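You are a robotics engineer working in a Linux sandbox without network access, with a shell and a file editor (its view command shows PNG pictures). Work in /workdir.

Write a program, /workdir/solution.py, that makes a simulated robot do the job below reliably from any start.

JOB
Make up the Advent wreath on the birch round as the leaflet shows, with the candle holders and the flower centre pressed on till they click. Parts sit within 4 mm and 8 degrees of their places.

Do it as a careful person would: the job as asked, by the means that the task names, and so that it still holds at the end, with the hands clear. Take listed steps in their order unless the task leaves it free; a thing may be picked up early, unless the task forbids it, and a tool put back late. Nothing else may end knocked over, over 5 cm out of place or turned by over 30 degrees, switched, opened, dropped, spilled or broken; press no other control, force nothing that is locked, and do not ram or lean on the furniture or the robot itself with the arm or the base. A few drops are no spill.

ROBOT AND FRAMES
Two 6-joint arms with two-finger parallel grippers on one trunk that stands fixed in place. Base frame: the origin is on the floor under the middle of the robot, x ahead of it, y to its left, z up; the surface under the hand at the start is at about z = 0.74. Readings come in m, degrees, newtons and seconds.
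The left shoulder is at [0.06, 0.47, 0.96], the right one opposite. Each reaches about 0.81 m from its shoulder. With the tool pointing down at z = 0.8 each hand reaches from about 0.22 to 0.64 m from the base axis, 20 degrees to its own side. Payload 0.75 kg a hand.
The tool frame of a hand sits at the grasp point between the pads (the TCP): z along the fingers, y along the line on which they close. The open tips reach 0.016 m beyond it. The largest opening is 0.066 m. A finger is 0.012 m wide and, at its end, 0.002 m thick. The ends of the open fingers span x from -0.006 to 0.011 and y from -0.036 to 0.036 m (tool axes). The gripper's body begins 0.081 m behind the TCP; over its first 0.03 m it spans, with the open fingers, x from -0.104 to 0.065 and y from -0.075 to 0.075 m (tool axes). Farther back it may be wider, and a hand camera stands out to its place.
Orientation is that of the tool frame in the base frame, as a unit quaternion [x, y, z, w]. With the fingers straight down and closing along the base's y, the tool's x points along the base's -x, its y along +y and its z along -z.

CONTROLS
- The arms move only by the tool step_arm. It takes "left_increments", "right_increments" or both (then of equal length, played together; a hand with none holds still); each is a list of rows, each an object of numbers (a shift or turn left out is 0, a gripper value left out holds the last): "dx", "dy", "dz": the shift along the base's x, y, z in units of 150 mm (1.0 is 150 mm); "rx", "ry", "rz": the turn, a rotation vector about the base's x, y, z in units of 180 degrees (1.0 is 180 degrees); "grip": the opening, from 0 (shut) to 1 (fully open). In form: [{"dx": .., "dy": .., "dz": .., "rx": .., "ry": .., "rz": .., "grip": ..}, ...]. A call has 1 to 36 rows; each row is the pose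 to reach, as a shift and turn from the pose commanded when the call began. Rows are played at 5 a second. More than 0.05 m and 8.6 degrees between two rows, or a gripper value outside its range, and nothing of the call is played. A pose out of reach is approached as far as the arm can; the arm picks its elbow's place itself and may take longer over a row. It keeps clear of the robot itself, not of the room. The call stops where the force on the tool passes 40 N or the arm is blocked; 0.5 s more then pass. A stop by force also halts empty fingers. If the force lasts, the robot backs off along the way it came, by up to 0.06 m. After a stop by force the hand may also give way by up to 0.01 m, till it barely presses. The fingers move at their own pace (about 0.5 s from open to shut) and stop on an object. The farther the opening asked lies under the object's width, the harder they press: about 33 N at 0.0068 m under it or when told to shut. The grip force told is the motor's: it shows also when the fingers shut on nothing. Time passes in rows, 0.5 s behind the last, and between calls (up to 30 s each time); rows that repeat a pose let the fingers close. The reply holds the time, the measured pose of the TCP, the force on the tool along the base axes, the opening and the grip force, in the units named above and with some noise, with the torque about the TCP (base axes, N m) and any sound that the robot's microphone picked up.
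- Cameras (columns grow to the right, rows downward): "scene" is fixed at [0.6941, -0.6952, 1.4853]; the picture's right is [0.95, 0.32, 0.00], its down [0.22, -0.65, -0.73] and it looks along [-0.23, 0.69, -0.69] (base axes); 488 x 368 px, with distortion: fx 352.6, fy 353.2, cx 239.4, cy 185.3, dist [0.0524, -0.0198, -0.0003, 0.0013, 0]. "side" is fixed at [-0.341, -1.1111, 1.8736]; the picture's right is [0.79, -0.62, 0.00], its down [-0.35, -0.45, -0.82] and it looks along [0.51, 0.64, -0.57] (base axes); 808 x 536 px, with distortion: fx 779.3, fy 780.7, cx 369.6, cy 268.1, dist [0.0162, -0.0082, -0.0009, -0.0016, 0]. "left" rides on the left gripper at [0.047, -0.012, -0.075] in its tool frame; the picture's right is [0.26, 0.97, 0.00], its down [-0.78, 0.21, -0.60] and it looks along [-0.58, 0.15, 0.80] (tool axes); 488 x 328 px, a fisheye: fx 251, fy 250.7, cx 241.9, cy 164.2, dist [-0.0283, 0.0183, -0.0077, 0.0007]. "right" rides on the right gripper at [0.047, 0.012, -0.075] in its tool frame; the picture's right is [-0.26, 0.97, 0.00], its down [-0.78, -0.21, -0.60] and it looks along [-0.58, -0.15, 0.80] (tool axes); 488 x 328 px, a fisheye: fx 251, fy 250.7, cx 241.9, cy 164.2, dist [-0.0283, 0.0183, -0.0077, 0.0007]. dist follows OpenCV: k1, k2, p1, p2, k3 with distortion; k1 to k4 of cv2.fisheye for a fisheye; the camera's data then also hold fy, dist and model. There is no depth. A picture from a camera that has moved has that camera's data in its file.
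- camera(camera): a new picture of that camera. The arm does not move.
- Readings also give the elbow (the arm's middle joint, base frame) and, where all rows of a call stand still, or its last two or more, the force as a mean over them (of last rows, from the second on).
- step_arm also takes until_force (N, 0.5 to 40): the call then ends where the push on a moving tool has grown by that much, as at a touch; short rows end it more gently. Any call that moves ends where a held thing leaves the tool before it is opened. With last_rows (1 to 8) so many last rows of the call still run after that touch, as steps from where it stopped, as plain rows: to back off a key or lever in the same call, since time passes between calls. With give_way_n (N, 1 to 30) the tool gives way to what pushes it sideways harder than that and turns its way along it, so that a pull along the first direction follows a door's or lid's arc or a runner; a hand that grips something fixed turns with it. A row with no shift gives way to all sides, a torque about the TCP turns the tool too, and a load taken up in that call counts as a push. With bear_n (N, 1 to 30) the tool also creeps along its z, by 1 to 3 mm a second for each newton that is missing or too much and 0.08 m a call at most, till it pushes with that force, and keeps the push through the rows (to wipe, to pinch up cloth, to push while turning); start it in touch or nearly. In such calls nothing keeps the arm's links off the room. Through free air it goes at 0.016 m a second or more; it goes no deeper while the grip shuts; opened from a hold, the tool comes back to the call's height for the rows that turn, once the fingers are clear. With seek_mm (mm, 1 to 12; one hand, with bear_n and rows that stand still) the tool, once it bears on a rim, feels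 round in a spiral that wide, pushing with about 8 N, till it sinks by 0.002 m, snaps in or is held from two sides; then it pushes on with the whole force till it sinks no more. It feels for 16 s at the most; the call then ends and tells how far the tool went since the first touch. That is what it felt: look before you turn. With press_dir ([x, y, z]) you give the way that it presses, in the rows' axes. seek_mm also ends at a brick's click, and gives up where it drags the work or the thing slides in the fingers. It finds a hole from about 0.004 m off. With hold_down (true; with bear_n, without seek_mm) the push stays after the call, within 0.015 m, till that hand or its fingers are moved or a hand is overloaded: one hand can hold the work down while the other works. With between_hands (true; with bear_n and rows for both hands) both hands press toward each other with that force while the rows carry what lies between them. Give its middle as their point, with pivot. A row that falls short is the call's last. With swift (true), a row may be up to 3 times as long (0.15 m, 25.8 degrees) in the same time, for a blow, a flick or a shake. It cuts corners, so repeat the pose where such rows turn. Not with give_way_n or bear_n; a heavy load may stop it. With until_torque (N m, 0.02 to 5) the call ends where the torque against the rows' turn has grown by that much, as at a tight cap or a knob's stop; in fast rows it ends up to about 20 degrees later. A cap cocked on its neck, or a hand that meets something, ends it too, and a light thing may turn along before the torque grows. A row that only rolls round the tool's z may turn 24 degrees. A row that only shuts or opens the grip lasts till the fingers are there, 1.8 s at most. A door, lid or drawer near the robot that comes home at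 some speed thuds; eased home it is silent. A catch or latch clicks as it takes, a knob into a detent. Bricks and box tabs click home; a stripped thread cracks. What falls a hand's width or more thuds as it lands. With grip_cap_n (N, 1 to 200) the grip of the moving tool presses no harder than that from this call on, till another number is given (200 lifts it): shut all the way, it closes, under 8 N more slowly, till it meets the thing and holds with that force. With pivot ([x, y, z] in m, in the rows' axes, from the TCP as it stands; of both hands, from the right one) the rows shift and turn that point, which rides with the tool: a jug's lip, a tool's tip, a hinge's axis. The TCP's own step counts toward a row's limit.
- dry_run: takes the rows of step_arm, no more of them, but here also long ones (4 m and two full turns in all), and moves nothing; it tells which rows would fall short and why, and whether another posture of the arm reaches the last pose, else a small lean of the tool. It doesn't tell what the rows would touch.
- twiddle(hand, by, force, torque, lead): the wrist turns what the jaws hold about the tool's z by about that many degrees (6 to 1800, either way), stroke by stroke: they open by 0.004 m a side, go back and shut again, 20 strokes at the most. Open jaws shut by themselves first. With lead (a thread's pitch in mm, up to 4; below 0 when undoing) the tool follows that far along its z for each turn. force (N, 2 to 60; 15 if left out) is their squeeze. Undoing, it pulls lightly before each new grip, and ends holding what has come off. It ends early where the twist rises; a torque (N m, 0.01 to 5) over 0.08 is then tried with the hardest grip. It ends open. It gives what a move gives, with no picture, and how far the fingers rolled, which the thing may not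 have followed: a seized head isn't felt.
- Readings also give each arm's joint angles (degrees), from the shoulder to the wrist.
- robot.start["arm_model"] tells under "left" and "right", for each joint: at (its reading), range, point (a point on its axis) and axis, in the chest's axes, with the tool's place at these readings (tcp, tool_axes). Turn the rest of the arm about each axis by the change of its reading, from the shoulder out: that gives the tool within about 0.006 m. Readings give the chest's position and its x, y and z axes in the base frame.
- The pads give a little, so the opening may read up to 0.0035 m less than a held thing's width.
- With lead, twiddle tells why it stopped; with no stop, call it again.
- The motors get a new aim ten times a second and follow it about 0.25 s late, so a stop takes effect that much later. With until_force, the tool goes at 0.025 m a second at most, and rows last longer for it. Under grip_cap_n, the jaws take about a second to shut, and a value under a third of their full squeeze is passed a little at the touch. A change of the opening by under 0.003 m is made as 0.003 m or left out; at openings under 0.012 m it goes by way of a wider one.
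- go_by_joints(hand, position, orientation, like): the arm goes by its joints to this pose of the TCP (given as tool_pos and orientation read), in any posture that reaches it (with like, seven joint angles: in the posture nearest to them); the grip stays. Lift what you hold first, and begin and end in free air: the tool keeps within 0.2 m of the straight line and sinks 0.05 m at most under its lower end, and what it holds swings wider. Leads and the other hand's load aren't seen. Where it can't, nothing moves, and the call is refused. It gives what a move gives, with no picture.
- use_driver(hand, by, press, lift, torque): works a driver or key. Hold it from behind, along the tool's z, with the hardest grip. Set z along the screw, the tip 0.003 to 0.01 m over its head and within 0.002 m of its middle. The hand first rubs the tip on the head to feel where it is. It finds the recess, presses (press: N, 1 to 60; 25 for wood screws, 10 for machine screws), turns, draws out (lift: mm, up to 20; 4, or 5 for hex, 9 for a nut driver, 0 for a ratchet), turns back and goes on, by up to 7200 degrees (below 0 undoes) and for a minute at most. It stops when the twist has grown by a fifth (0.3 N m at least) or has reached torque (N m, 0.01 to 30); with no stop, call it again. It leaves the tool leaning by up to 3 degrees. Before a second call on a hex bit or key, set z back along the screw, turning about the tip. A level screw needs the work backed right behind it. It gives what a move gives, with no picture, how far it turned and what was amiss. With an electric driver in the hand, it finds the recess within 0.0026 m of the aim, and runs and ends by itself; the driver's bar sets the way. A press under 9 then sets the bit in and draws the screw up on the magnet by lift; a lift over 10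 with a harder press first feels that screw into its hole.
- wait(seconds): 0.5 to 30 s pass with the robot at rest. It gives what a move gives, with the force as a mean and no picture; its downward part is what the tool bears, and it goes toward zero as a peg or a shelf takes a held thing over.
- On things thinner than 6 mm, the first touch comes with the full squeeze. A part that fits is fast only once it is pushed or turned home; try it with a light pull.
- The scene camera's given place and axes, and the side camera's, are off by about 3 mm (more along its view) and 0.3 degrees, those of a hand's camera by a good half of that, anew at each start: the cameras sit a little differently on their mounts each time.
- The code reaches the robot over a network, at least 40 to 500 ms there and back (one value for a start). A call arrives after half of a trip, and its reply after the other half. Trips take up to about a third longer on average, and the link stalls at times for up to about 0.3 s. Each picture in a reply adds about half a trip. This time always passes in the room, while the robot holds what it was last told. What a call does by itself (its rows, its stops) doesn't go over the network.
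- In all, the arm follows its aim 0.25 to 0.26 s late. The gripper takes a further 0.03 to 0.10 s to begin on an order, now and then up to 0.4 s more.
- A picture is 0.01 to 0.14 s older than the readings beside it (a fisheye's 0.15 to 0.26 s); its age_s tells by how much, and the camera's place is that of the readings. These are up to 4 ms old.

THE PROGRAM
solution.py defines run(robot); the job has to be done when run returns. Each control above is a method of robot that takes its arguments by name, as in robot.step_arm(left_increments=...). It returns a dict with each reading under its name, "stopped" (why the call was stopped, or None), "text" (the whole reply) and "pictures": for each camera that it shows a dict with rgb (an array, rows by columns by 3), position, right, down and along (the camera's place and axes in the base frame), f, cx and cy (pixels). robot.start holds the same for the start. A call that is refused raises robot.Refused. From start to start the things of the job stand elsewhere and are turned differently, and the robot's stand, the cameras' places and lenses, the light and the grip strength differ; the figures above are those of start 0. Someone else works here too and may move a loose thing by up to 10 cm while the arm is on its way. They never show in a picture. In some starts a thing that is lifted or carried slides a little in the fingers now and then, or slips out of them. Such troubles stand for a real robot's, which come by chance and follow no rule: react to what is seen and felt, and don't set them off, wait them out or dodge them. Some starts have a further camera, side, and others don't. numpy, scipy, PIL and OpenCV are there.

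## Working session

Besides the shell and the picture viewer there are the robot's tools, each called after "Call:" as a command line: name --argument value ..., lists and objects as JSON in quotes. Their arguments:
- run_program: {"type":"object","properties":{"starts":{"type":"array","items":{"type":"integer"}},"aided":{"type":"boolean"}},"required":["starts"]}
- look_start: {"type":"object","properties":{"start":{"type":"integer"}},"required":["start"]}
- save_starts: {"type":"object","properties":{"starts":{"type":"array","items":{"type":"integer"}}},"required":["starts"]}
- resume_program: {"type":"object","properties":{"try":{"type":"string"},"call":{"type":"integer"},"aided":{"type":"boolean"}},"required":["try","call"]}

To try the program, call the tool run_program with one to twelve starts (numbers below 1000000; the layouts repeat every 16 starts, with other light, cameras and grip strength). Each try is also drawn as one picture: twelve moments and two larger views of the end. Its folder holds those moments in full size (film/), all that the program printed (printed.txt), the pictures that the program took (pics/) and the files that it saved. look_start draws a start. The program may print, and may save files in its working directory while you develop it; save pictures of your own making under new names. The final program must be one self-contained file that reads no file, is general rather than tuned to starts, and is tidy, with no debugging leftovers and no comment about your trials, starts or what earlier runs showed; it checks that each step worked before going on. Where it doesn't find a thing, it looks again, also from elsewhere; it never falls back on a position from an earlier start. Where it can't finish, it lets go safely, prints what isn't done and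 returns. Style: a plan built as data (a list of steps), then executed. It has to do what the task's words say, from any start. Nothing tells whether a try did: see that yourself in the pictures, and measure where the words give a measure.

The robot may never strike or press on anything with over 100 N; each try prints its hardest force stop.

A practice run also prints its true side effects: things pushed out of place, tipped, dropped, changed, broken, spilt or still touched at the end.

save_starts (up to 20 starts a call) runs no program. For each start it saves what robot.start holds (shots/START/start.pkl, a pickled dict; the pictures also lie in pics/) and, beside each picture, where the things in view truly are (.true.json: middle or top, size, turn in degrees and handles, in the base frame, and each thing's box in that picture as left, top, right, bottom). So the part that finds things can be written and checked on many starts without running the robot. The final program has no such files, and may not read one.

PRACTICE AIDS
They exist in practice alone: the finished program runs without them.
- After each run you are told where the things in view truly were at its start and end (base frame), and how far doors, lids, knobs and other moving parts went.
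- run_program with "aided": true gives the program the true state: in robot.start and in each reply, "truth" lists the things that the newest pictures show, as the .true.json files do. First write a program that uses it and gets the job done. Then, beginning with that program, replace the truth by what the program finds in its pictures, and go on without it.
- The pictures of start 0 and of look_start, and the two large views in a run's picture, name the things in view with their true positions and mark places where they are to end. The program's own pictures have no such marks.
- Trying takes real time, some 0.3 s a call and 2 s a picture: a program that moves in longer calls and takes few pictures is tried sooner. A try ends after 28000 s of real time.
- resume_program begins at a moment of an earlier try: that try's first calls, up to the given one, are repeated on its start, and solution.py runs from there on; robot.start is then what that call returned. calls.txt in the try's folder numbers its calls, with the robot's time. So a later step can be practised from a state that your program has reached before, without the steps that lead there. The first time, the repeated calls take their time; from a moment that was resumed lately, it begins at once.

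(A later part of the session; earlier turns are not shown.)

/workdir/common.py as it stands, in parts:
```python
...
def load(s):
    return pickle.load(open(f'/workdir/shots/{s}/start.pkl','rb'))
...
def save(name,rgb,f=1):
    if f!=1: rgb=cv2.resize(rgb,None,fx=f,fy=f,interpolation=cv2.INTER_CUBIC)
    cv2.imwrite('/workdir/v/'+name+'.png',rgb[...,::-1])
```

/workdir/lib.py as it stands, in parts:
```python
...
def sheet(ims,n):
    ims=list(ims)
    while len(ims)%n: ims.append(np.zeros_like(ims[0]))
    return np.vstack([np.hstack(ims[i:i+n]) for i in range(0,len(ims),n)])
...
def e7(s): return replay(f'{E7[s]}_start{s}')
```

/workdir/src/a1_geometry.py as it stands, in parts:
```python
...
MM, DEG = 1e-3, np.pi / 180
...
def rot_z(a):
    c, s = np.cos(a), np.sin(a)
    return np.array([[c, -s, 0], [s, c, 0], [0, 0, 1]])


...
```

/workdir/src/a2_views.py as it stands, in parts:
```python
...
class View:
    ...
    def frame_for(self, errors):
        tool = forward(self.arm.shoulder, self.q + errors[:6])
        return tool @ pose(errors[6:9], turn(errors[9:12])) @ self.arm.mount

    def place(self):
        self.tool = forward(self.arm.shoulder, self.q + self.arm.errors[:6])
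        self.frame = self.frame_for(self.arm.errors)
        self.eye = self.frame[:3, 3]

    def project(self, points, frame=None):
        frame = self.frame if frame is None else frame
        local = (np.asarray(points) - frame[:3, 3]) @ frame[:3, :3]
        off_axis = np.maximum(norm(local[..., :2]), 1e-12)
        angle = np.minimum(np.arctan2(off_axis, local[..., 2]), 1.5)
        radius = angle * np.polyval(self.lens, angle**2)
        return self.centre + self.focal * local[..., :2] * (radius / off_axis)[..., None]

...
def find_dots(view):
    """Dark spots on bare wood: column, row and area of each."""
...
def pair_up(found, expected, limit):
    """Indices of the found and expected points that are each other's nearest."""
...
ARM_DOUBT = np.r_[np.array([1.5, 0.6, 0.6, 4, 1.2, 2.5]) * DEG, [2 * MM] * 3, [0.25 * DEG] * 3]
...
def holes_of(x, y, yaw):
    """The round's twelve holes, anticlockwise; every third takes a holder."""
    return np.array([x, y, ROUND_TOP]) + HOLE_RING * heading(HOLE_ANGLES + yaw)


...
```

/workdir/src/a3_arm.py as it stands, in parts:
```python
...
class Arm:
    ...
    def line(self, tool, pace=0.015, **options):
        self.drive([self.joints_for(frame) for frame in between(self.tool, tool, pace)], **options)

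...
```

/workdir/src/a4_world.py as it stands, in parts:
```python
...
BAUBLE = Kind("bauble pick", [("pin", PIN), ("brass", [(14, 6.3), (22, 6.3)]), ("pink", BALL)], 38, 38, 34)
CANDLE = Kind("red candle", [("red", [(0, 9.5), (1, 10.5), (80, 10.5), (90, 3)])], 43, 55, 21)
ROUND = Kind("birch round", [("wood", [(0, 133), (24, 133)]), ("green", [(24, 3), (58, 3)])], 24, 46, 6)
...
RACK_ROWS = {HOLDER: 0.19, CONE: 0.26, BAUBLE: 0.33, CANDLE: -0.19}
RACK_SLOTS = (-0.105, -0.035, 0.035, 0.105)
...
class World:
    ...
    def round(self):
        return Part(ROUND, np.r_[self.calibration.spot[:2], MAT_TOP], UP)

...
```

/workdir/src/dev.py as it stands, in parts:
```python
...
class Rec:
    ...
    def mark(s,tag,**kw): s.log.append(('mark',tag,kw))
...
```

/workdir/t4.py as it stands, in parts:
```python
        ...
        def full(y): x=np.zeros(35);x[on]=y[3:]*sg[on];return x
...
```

View /workdir/v/leaf16.png

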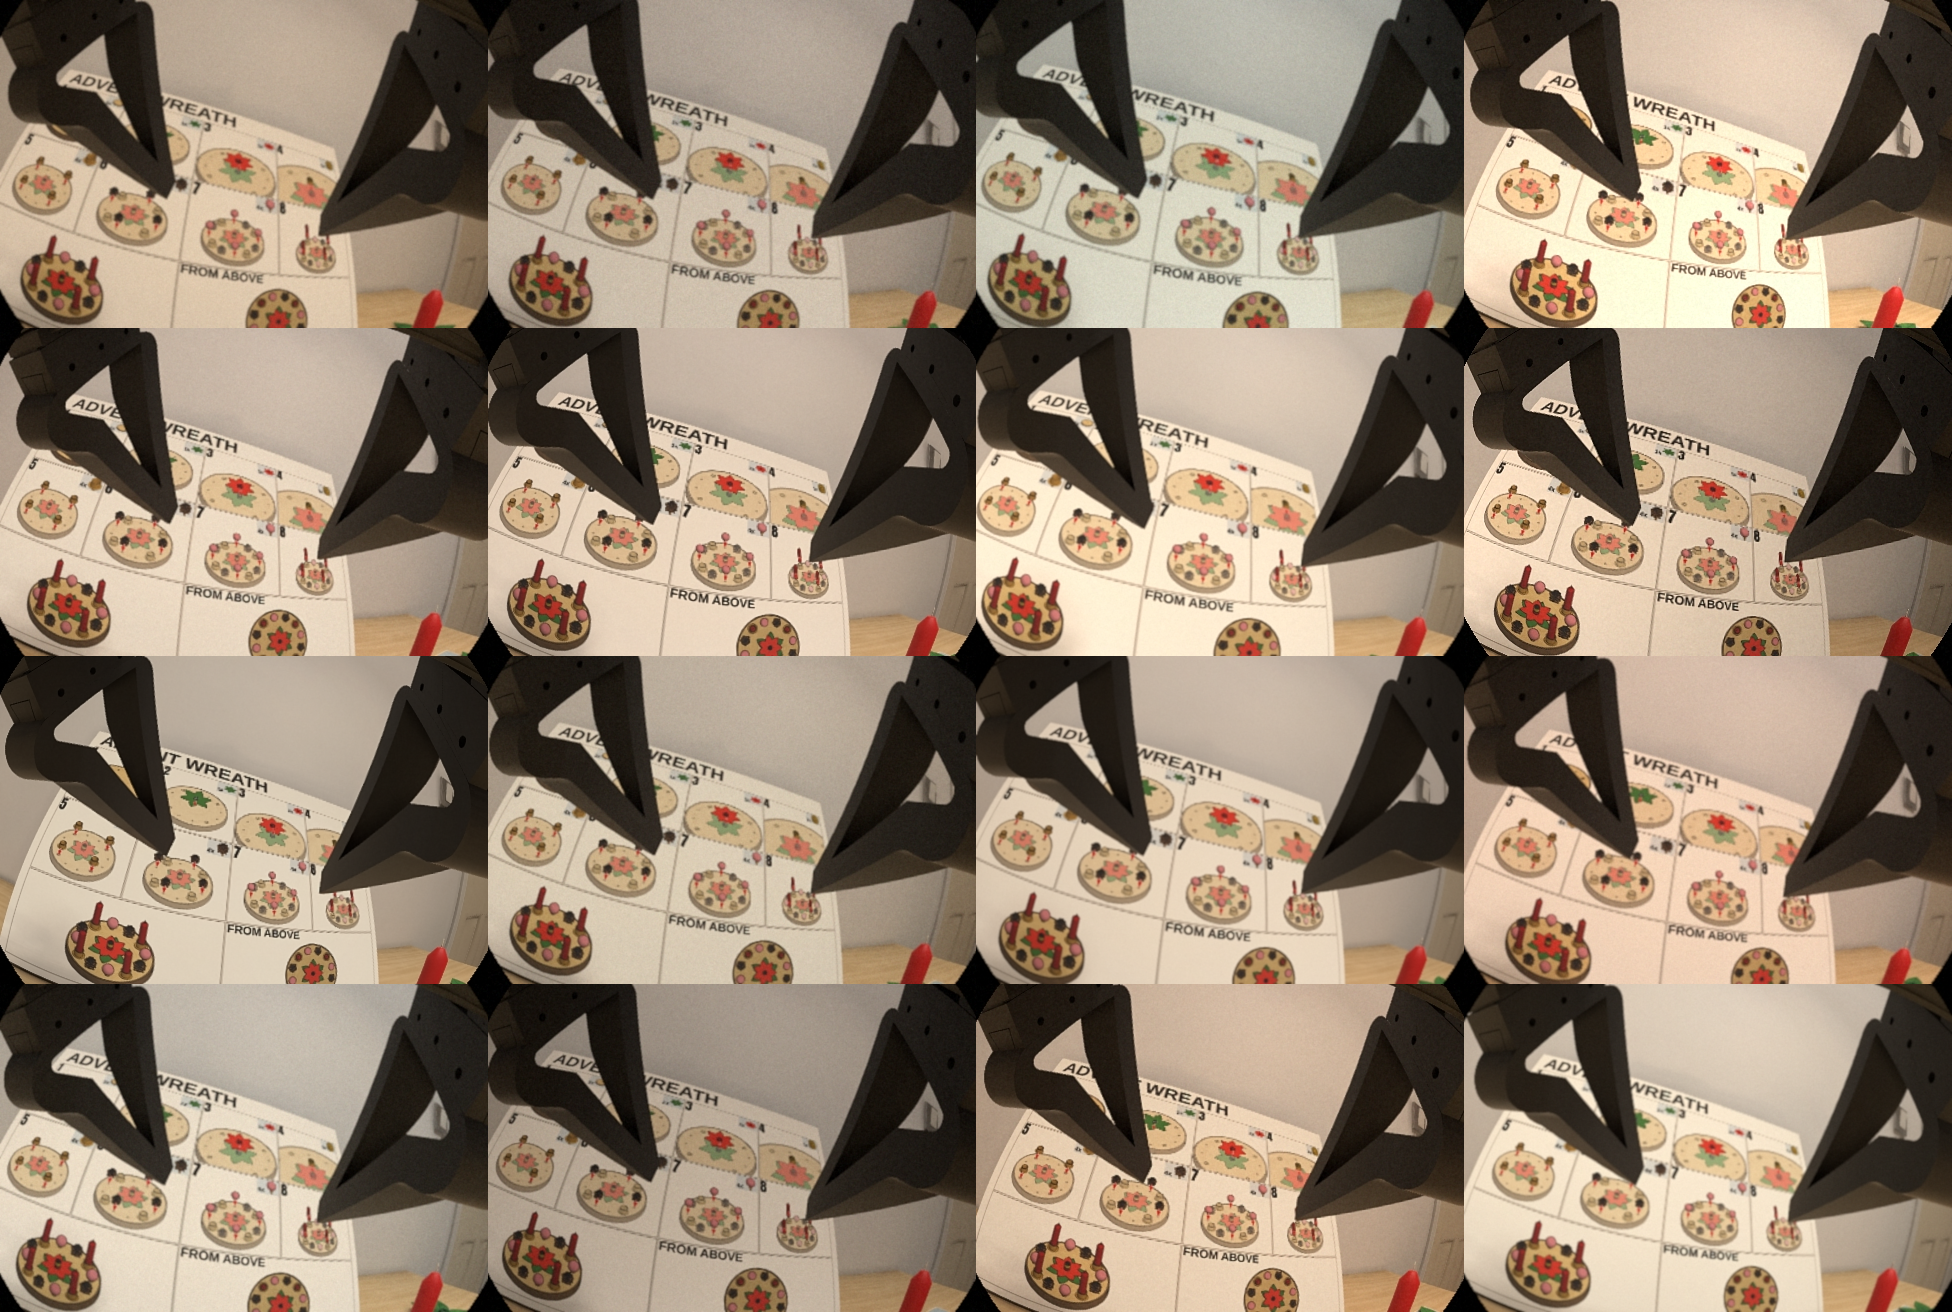

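View /workdir/v/surv1.png

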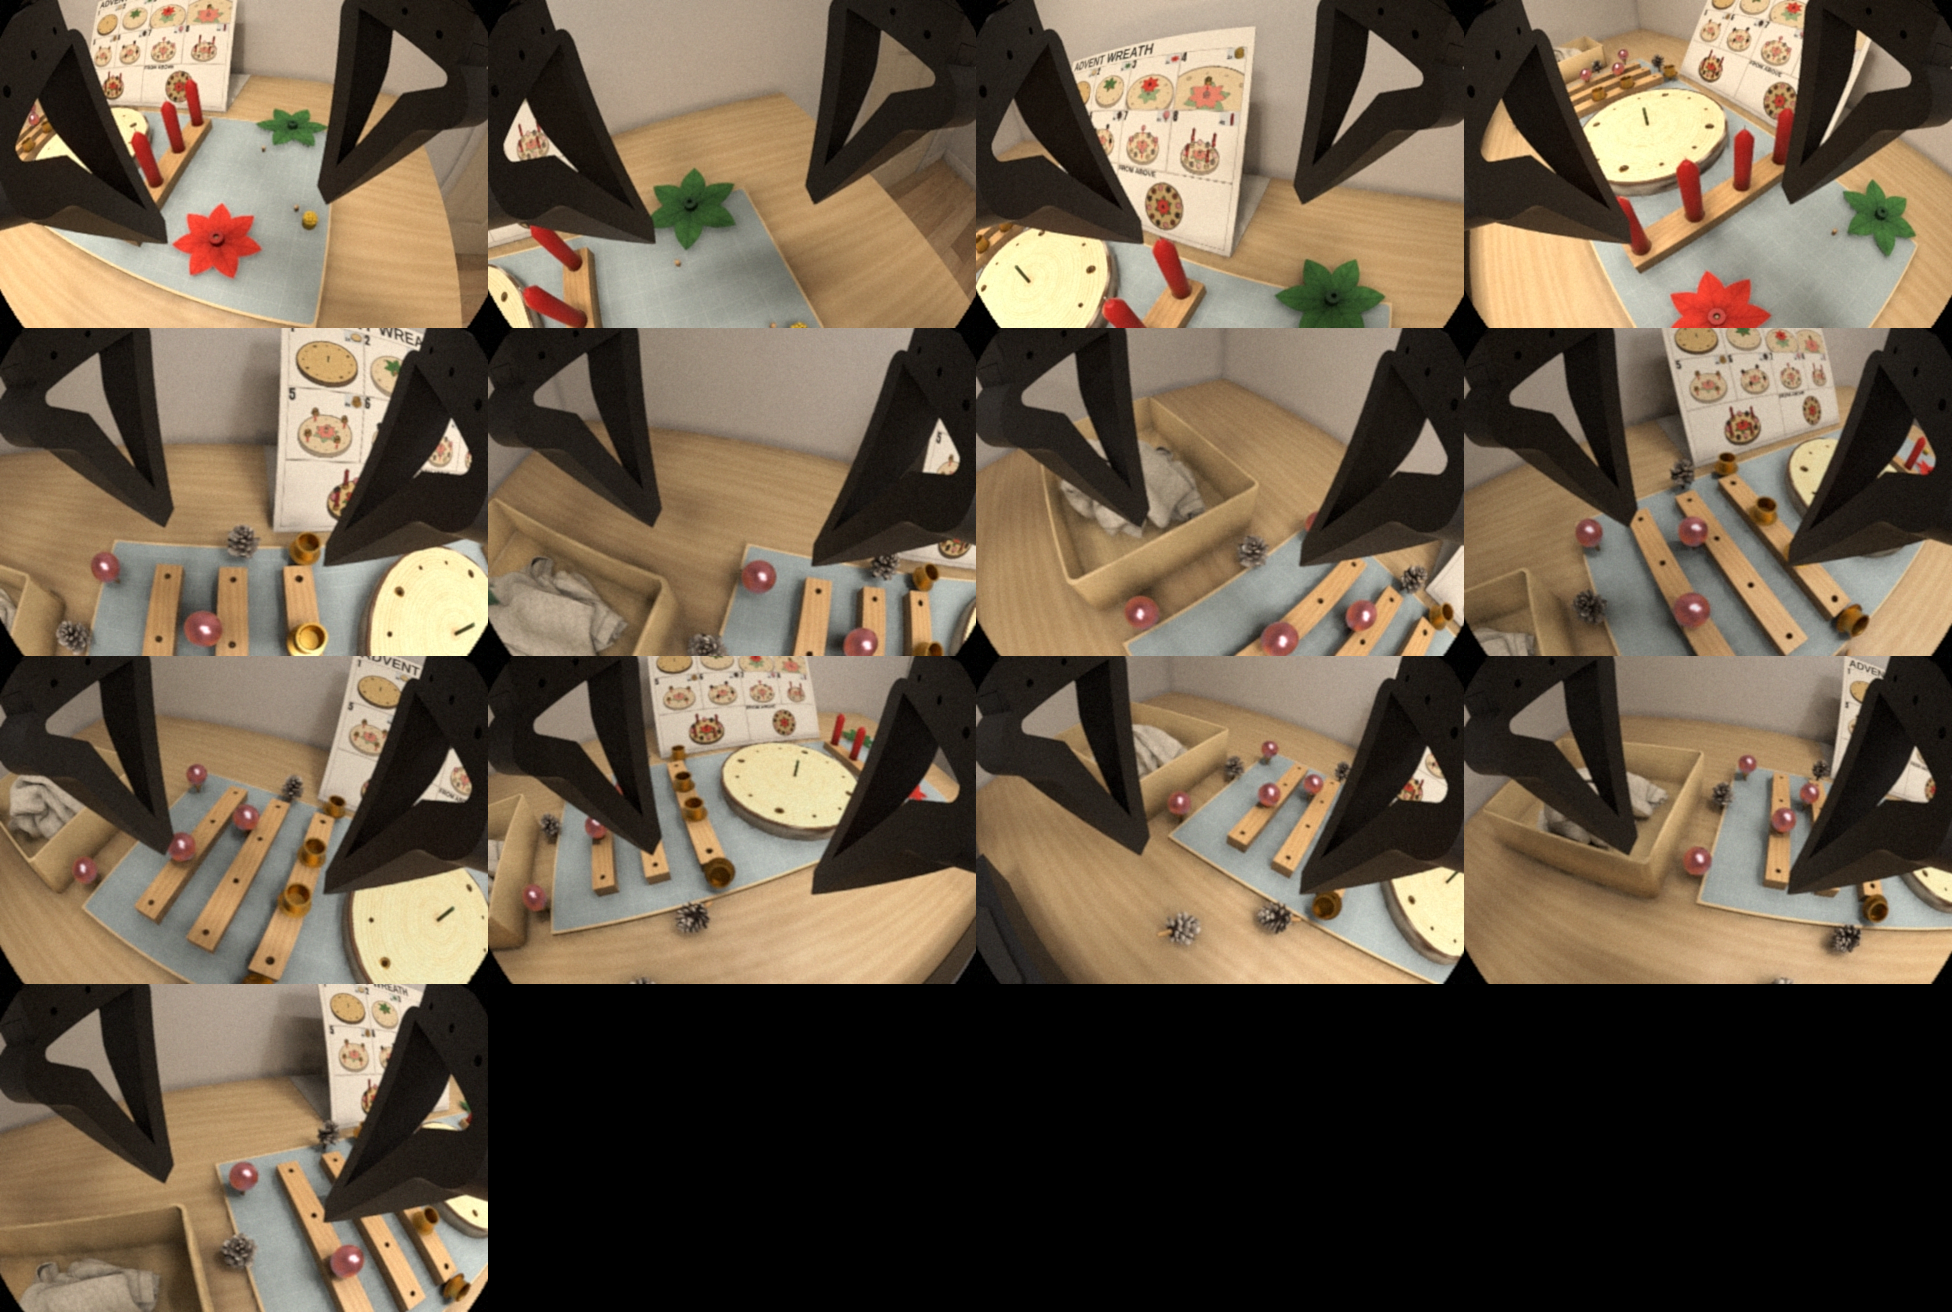

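```bash
cd /workdir && cat > t24.py <<'E'
from lib import *
import sys
out={}
for s in range(16):
    L,arms,V,C=e7(s)
    for v in V:
        if v.mark and v.mark[0]=='close':
            t=v.mark[1]['t']; p=np.array(t['centre']); uv=v.project(p); h=70 if 'whorl' not in t['name'] and 'red candle'!=t['name'] else 120
            c=cv2.getRectSubPix(v.rgb,(2*h,2*h),tuple(map(float,uv)))[::-1,::-1]
            c=cv2.resize(c,(160,160),interpolation=cv2.INTER_CUBIC)
            cv2.putText(c,f"{s}:{t['tilt']}",(2,12),0,.45,(0,0,255),1)
            out.setdefault(t['name'],[]).append(c)
for k,ims in out.items():
    print(k,len(ims)); save('cl_'+k.replace(' ','_'),sheet(ims[:120],12))
E
python t24.py
```

```text
red candle 32
green leaf whorl 32
red petal whorl 32
candle holder 64
bauble pick 108
pine cone pick 98
```

View /workdir/v/cl_pine_cone_pick.png

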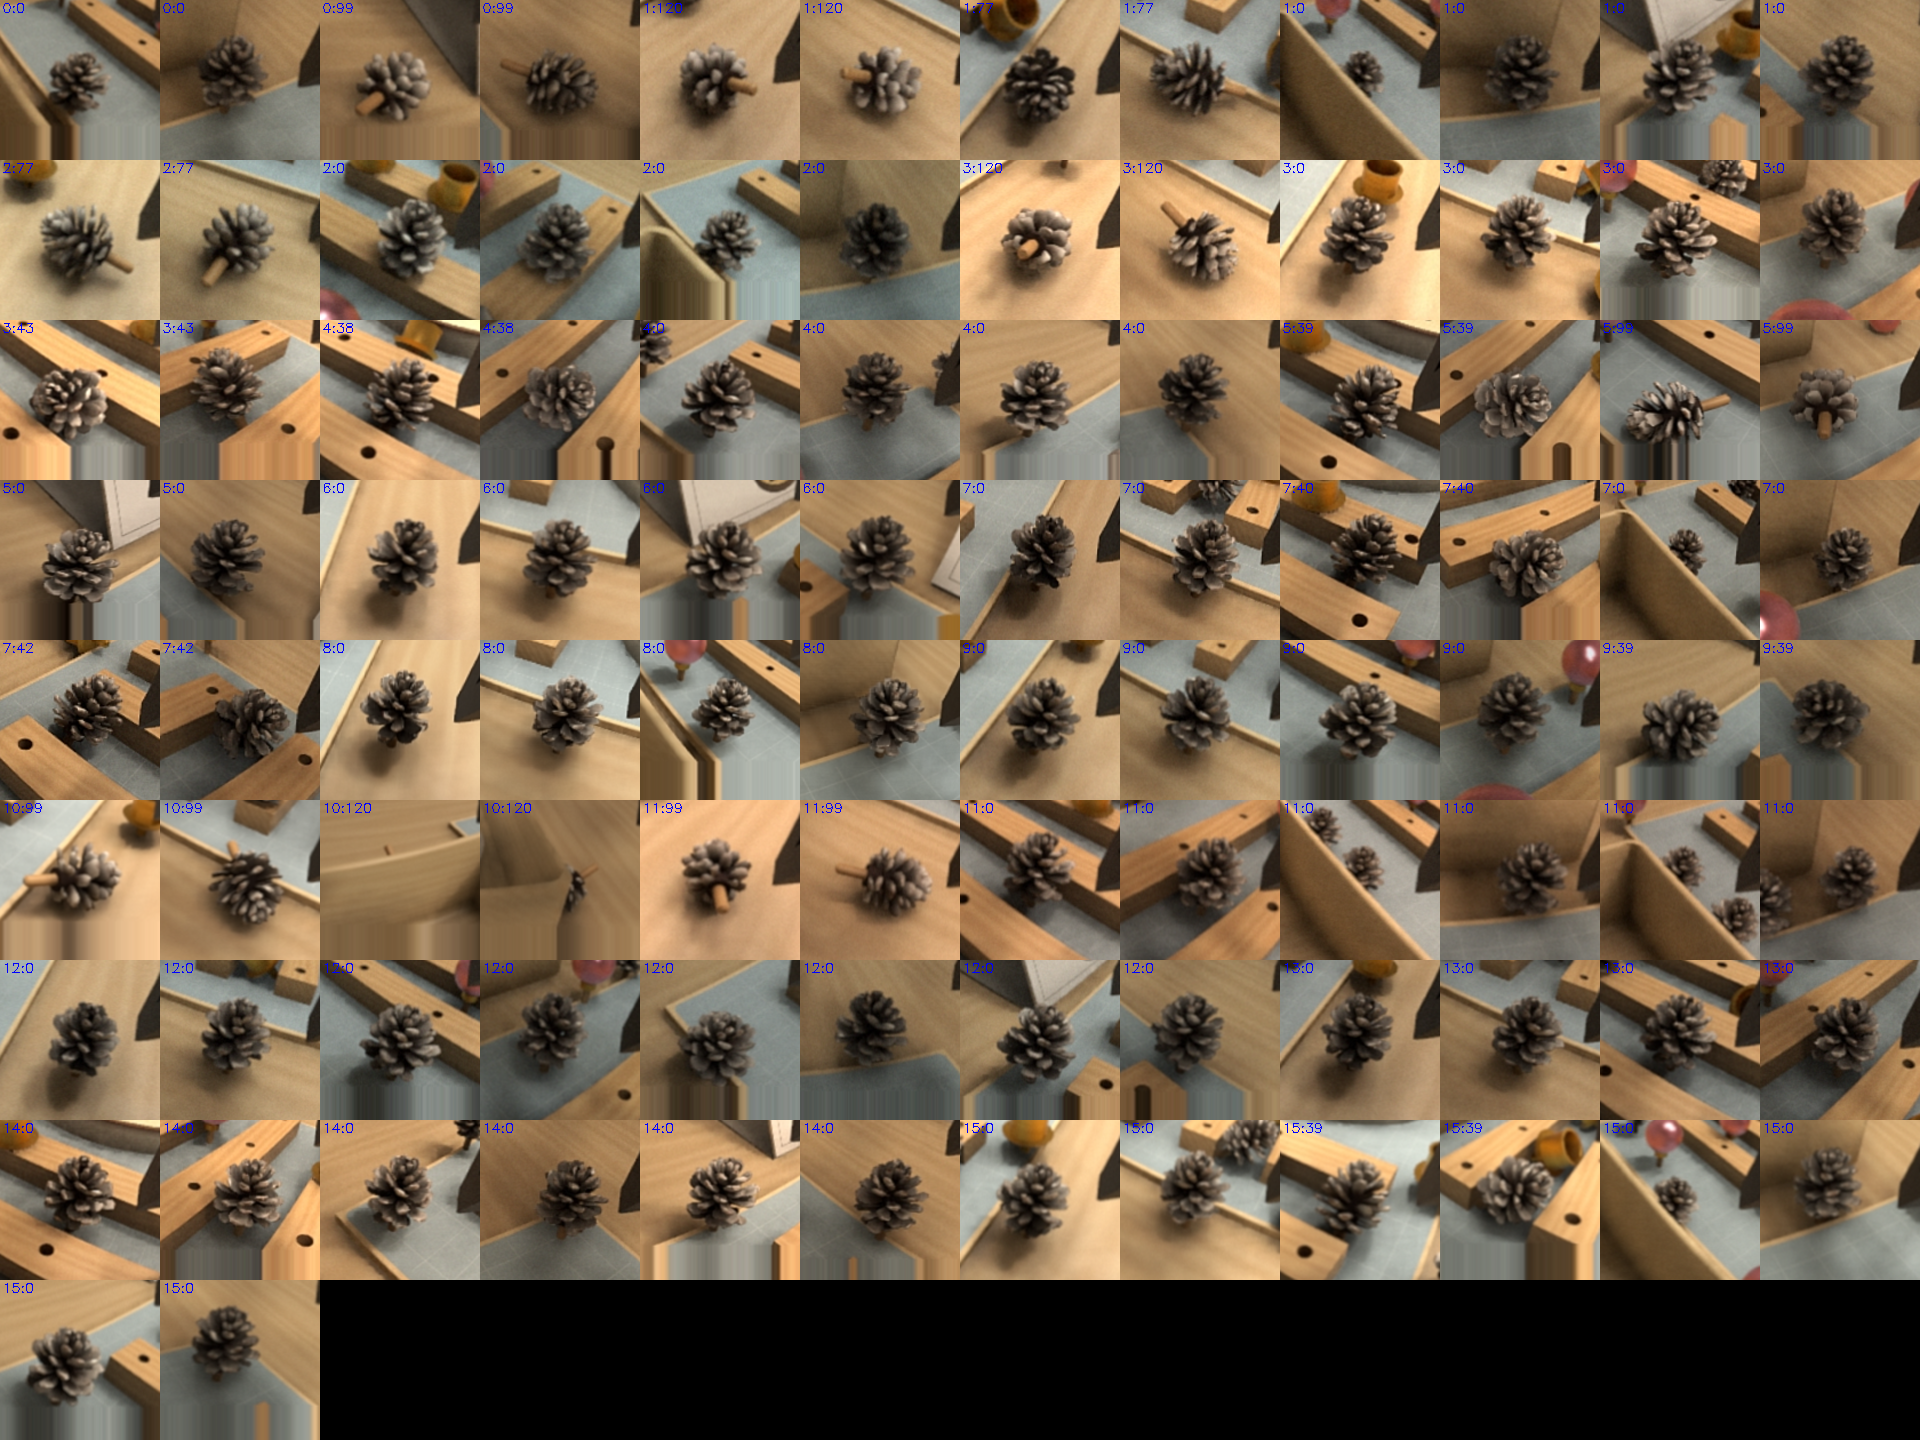

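View /workdir/v/cl_candle_holder.png

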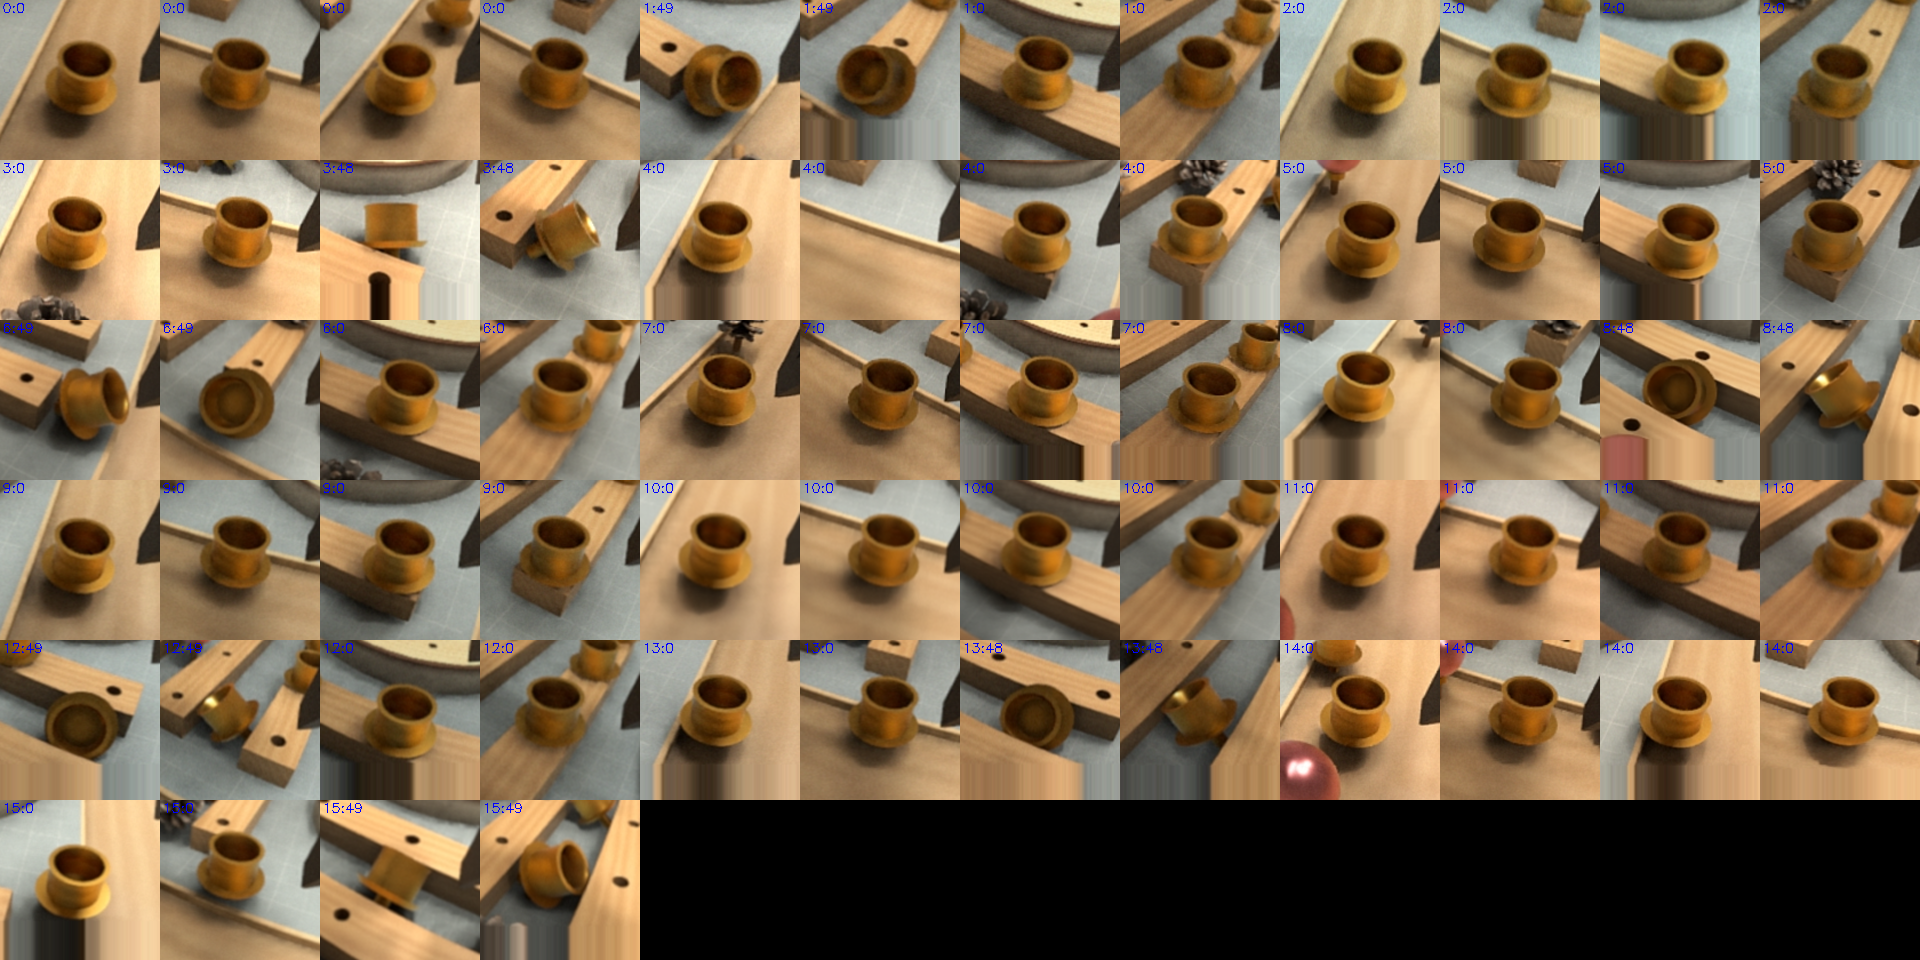

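View /workdir/v/cl_bauble_pick.png

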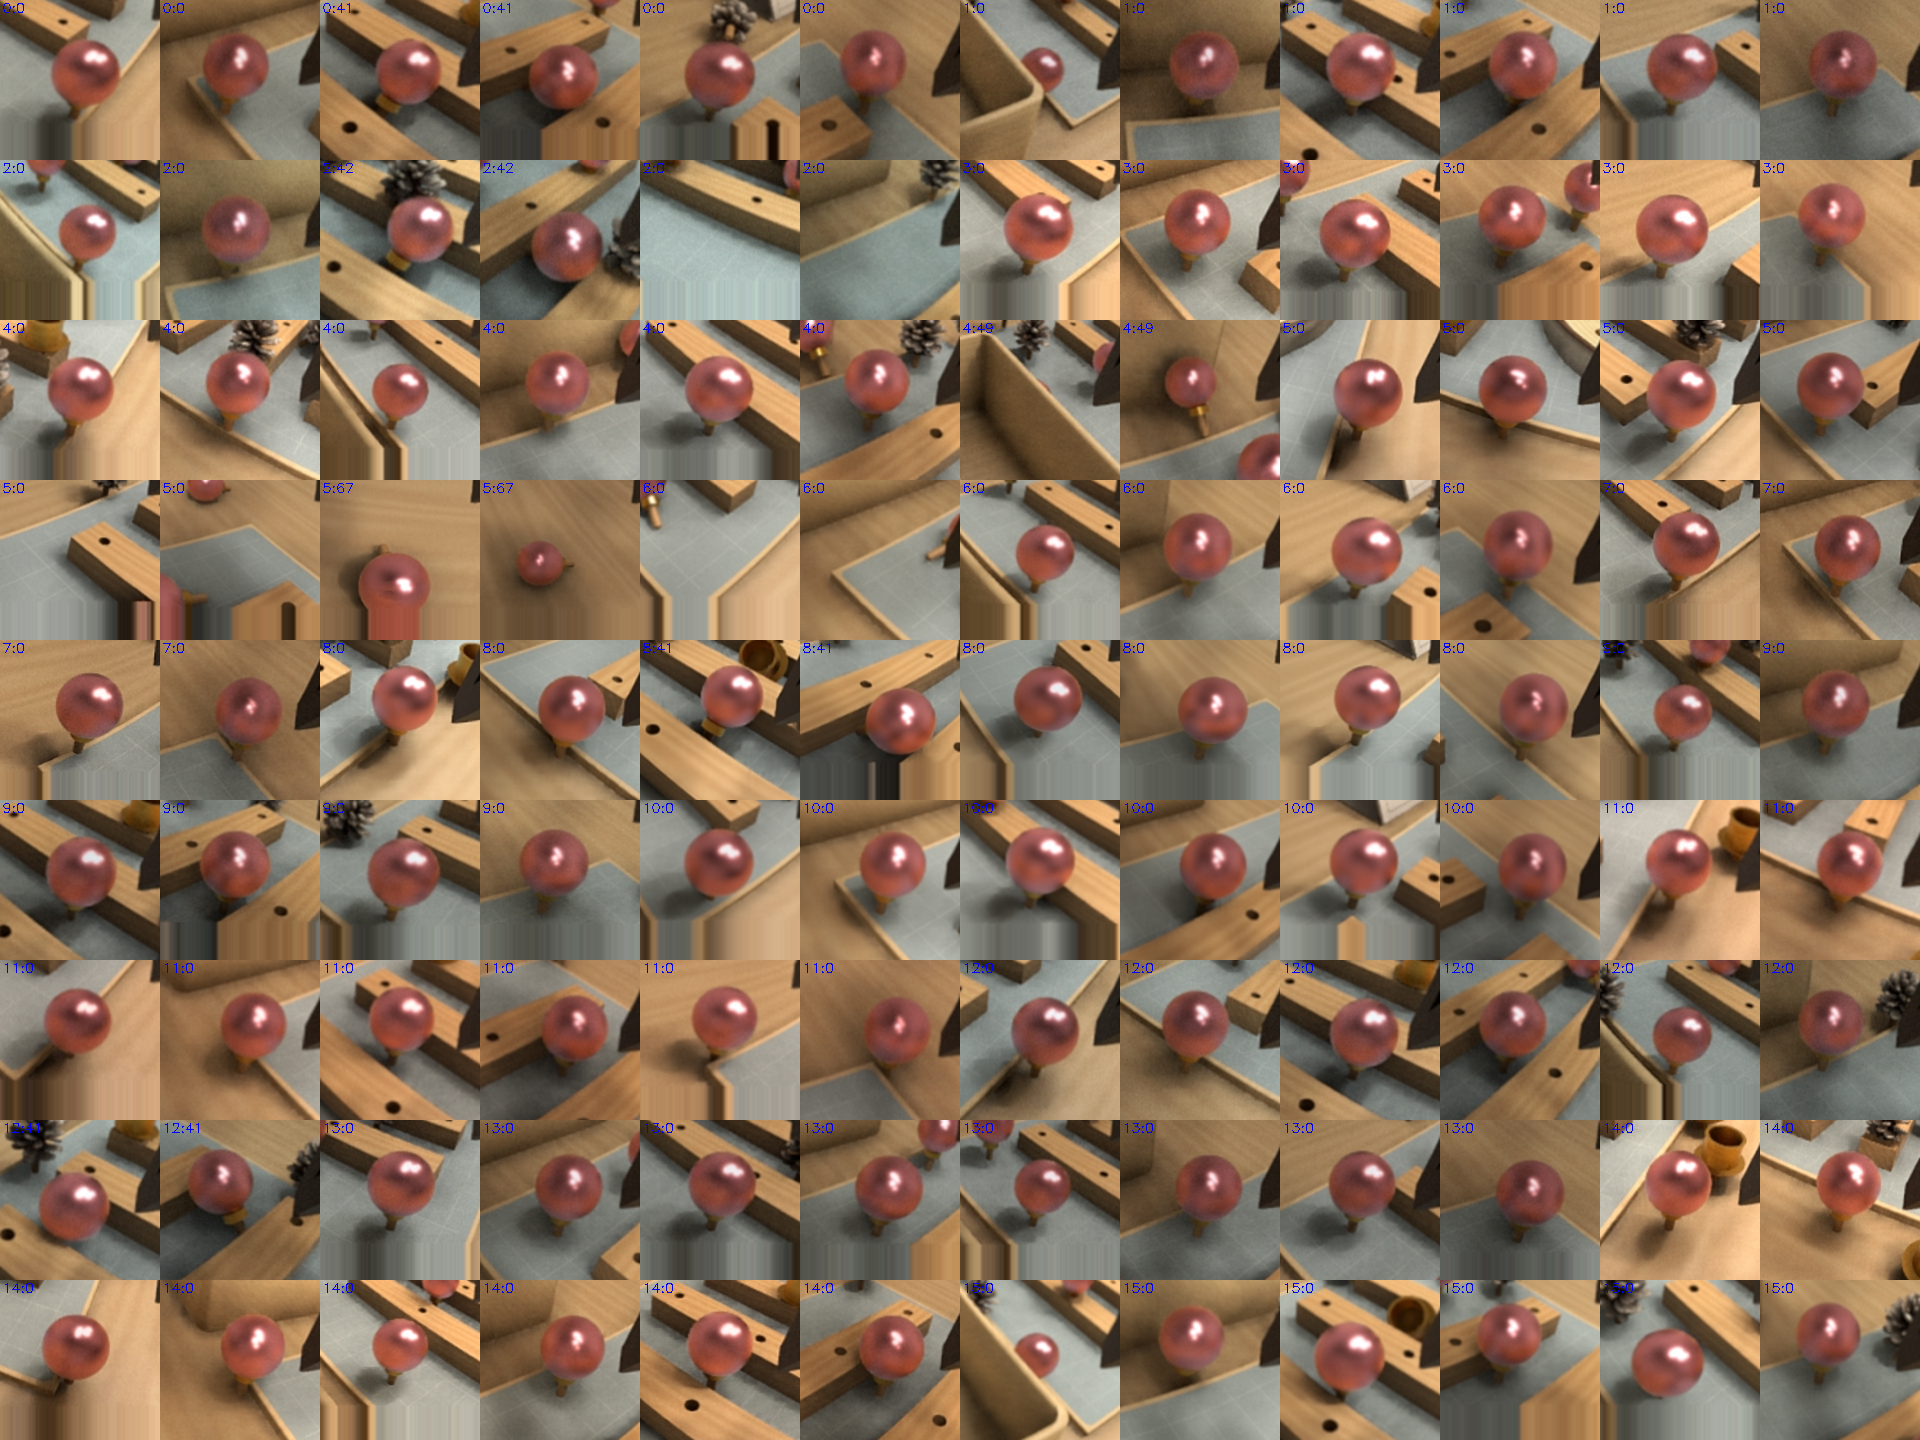

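```bash
cd /workdir && cat > t25.py <<'E'
from lib import *
import sys,pickle
YC={s:(.03 if s in (2,6,12,13,14) else .08) for s in range(16)}
rack=np.array([[x,y] for y in RACK_ROWS.values() for x in RACK_SLOTS])
def marks(p):
    R=rot_z(p[2]); 
    return np.vstack([holes_of(*p[:3]), np.c_[rack,np.full(16,p[3])]@R.T+[p[0],p[1],0]])
out={}
for s in range(16):
    L,arms,V,C=e7(s)
    st=np.r_[C['state'],.766]; sl={'left':slice(0,12),'right':slice(12,24)}
    D=[find_dots(v)[:,:2] for v in V]
    pin=len(sys.argv)>1
    for lim in (5,3,2):
        M=marks(st[24:]); S=[]
        for v,d in zip(V,D):
            i,j=pair_up(d,v.project(M,v.frame_for(st[sl[v.arm.side]])),lim)
            if len(i): S.append((v,d[i],j))
        def res(x):
            M=marks(x[24:])
            return np.concatenate([(v.project(M[j],v.frame_for(x[sl[v.arm.side]]))-d).ravel() for v,d,j in S])
        def f(x):
            r=res(x); r=r/np.sqrt(1+(r/1.)**2)**.5
            return np.r_[r/.35,x[:24]/np.r_[ARM_DOUBT,ARM_DOUBT],((x[24:27]-[.56,YC[s],0])/[.0003,.0003,.002] if pin else [])]
        st=least_squares(f,st,x_scale=.001).x
    r=np.abs(res(st)); J=np.concatenate([np.repeat(j,2) for v,d,j in S])
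    print(s,len(r)//2,(J>=12).sum()//2,'p80 round %.2f rack %.2f'%(np.percentile(r[J<12],80),np.percentile(r[J>=12],80)),'spot',(st[24:]-[.56,YC[s],0,0])/[MM,MM,DEG,MM],'L',np.r_[st[:6]/DEG,st[6:9]/MM])
    out[s]=st
if pin: pickle.dump(out,open('e7cal.pkl','wb'))
E
python t25.py > /tmp/a.txt & python t25.py pin; wait; cat /tmp/a.txt
```

```text
0 213 75 p80 round 0.37 rack 0.30 spot [ -0.66   2.12   0.29 765.85] L [ 0.1   0.09  0.13  0.45  0.29  1.38  1.46 -0.75 -1.42]
1 241 104 p80 round 0.36 rack 0.32 spot [  1.03   0.35   0.16 766.4 ] L [ 0.94  0.07  0.09 -2.58 -0.14  2.47 -0.84  0.45  2.24]
2 205 72 p80 round 0.56 rack 0.45 spot [ -3.88   0.44  -0.17 765.91] L [-1.57  0.54 -0.36  4.37  0.71  0.42 -1.77 -0.37  3.42]
3 256 107 p80 round 0.52 rack 0.40 spot [  0.77   0.99   0.37 766.75] L [ 2.32 -0.29  0.44 -5.9  -0.24 -2.15  0.26  1.68 -2.18]
4 284 117 p80 round 0.43 rack 0.49 spot [  0.49   1.24   0.04 767.04] L [-0.07  0.12 -0.19  0.4   0.35  2.55  3.94 -1.   -2.91]
5 256 91 p80 round 0.56 rack 0.55 spot [ -3.19   3.12   0.08 765.03] L [-1.8   0.64 -0.48  6.1   1.58 -1.63  0.35 -0.53  2.25]
6 212 74 p80 round 0.35 rack 0.33 spot [ -1.5    0.73   0.15 766.65] L [ 0.04  0.28 -0.27  0.32  1.19 -1.69 -0.46  1.94  0.93]
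7 303 131 p80 round 0.41 rack 0.33 spot [ -0.08  -1.67  -0.11 766.7 ] L [ 0.12  0.2  -0.21 -0.65 -0.1   2.71  1.96  0.1  -1.03]
8 260 100 p80 round 0.51 rack 0.44 spot [  2.28  -2.83  -0.04 767.19] L [ 0.78  0.21 -0.26 -2.78 -0.35 -3.67  0.69 -0.17 -1.22]
9 235 82 p80 round 0.34 rack 0.37 spot [  0.47   1.2    0.38 766.26] L [ 0.83 -0.02  0.2  -1.63  0.16 -0.13  0.12  0.79  1.28]
10 197 56 p80 round 0.31 rack 0.34 spot [  1.32  -1.13  -0.27 766.18] L [-1.64  0.27 -0.1   3.99 -1.14  4.41 -0.95  1.14  2.2 ]
11 219 99 p80 round 0.36 rack 0.40 spot [  2.55  -2.36  -0.34 766.48] L [-0.22  0.41 -0.59 -0.34 -0.57 -2.67 -0.43 -0.09 -0.88]
12 265 116 p80 round 0.51 rack 0.47 spot [ -1.04   3.09   0.34 766.69] L [-0.06  0.01  0.07  1.13  1.22  3.28 -0.1  -1.03 -1.07]
13 278 120 p80 round 0.47 rack 0.38 spot [  2.43  -1.27   0.08 765.8 ] L [ 0.64  0.2   0.02 -1.87 -0.92  3.62  0.57 -1.48 -0.18]
14 290 126 p80 round 0.41 rack 0.47 spot [  1.72  -1.51  -0.28 765.93] L [-1.21  0.61 -0.63  2.94 -0.72 -3.41  1.7  -0.27 -1.71]
15 224 121 p80 round 0.45 rack 0.30 spot [  0.25   0.79   0.29 766.42] L [ 1.    0.08 -0.   -2.15  0.3   4.55  1.35  1.89 -1.87]
0 213 75 p80 round 0.32 rack 0.28 spot [  0.4    4.08   0.49 765.95] L [ 0.31  0.1   0.14  0.45  0.32  1.38  1.49 -0.69 -1.56]
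1 241 104 p80 round 0.35 rack 0.32 spot [  2.35   1.99   0.34 766.41] L [ 1.13  0.07  0.09 -2.58 -0.14  2.47 -0.86  0.44  2.24]
2 206 72 p80 round 0.43 rack 0.45 spot [ -7.61  -2.78  -0.57 765.98] L [-1.98  0.54 -0.32  4.37  0.74  0.41 -1.68 -0.26  3.09]
3 255 107 p80 round 0.46 rack 0.39 spot [  2.9    3.88   0.69 766.83] L [ 2.64 -0.29  0.44 -5.9  -0.23 -2.15  0.25  1.69 -2.24]
4 284 117 p80 round 0.44 rack 0.46 spot [  1.88   3.21   0.25 767.05] L [ 0.15  0.13 -0.19  0.4   0.36  2.56  3.94 -0.98 -2.97]
5 255 91 p80 round 0.48 rack 0.52 spot [ -3.11   4.64   0.2  765.1 ] L [-1.67  0.65 -0.44  6.11  1.62 -1.62  0.45 -0.47  1.82]
6 212 74 p80 round 0.33 rack 0.34 spot [ -2.09   0.46   0.1  766.67] L [-0.01  0.28 -0.26  0.32  1.21 -1.69 -0.38  1.96  0.87]
7 303 131 p80 round 0.37 rack 0.33 spot [ -1.25  -3.43  -0.3  766.64] L [-0.08  0.19 -0.21 -0.65 -0.11  2.71  1.95  0.08 -0.92]
8 261 101 p80 round 0.46 rack 0.42 spot [  1.72  -4.49  -0.19 767.13] L [ 0.63  0.22 -0.29 -2.79 -0.38 -3.68  0.52 -0.28 -1.02]
9 236 83 p80 round 0.31 rack 0.35 spot [  2.03   3.42   0.62 766.31] L [ 1.08 -0.02  0.2  -1.63  0.17 -0.13  0.14  0.8   1.23]
10 197 56 p80 round 0.31 rack 0.35 spot [  1.35  -1.68  -0.31 766.11] L [-1.68  0.27 -0.12  3.99 -1.16  4.42 -0.97  1.07  2.42]
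11 219 99 p80 round 0.35 rack 0.36 spot [  2.27  -3.55  -0.44 766.41] L [-0.33  0.41 -0.61 -0.34 -0.61 -2.67 -0.56 -0.14 -0.7 ]
12 265 116 p80 round 0.44 rack 0.41 spot [  0.96   6.27   0.67 766.85] L [ 0.28  0.02  0.09  1.13  1.26  3.29 -0.05 -0.99 -1.44]
13 278 120 p80 round 0.46 rack 0.34 spot [  3.45  -0.71   0.17 765.74] L [ 0.72  0.2   0.   -1.87 -0.95  3.61  0.44 -1.51 -0.06]
14 290 126 p80 round 0.42 rack 0.46 spot [  1.77  -1.97  -0.31 765.87] L [-1.24  0.61 -0.64  2.93 -0.74 -3.41  1.66 -0.32 -1.54]
15 236 121 p80 round 0.41 rack 0.30 spot [  6.94   9.75   1.29 766.46] L [ 2.01  0.08  0.   -2.15  0.31  4.55  1.36  1.92 -1.94]
```

```bash
cd /workdir && cat >> lib.py <<'E'
YC={s:(.03 if s in (2,6,12,13,14) else .08) for s in range(16)}
def e7p(s):
    """e7 views with the calibration pinned to truth"""
    L,arms,V,C=e7(s); st=pickle.load(open('/workdir/e7cal.pkl','rb'))[s]
    arms['left'].errors=st[:12]; arms['right'].errors=st[12:24]
    for v in V: v.place()
    return L,arms,V
def orthov(v,z,x0,x1,y0,y1,res):
    X,Y=np.meshgrid(np.arange(x1,x0,-res),np.arange(y1,y0,-res),indexing='ij')
    uv=v.project(np.stack([X,Y,np.full(X.shape,z)],-1)).astype(np.float32)
    return cv2.remap(v.rgb,uv[...,0],uv[...,1],cv2.INTER_LINEAR)
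E
cat > t26.py <<'E'
from lib import *
ims=[]
for s in (1,4,10):
    L,arms,V=e7p(s); S=[v for v in V if v.mark and v.mark[0]=='survey' and v.arm.side=='left']
    for k in (1,2,6,7,8):
        im=orthov(S[k],.825,.28,.72,.45,.83,.001)
        for x in np.arange(.3,.71,.05): cv2.line(im,(0,round((.72-x)*1000)),(8,round((.72-x)*1000)),(0,255,0)); cv2.putText(im,'%.2f'%x,(10,round((.72-x)*1000)+4),0,.35,(0,255,0))
        for y in np.arange(.5,.81,.05): cv2.line(im,(round((.83-y)*1000),0),(round((.83-y)*1000),8),(0,255,0)); cv2.putText(im,'%.2f'%y,(round((.83-y)*1000)-12,20),0,.35,(0,255,0))
        ims.append(im)
save('box',sheet(ims,5))
E
python t26.py
```

```text
(no output)
```

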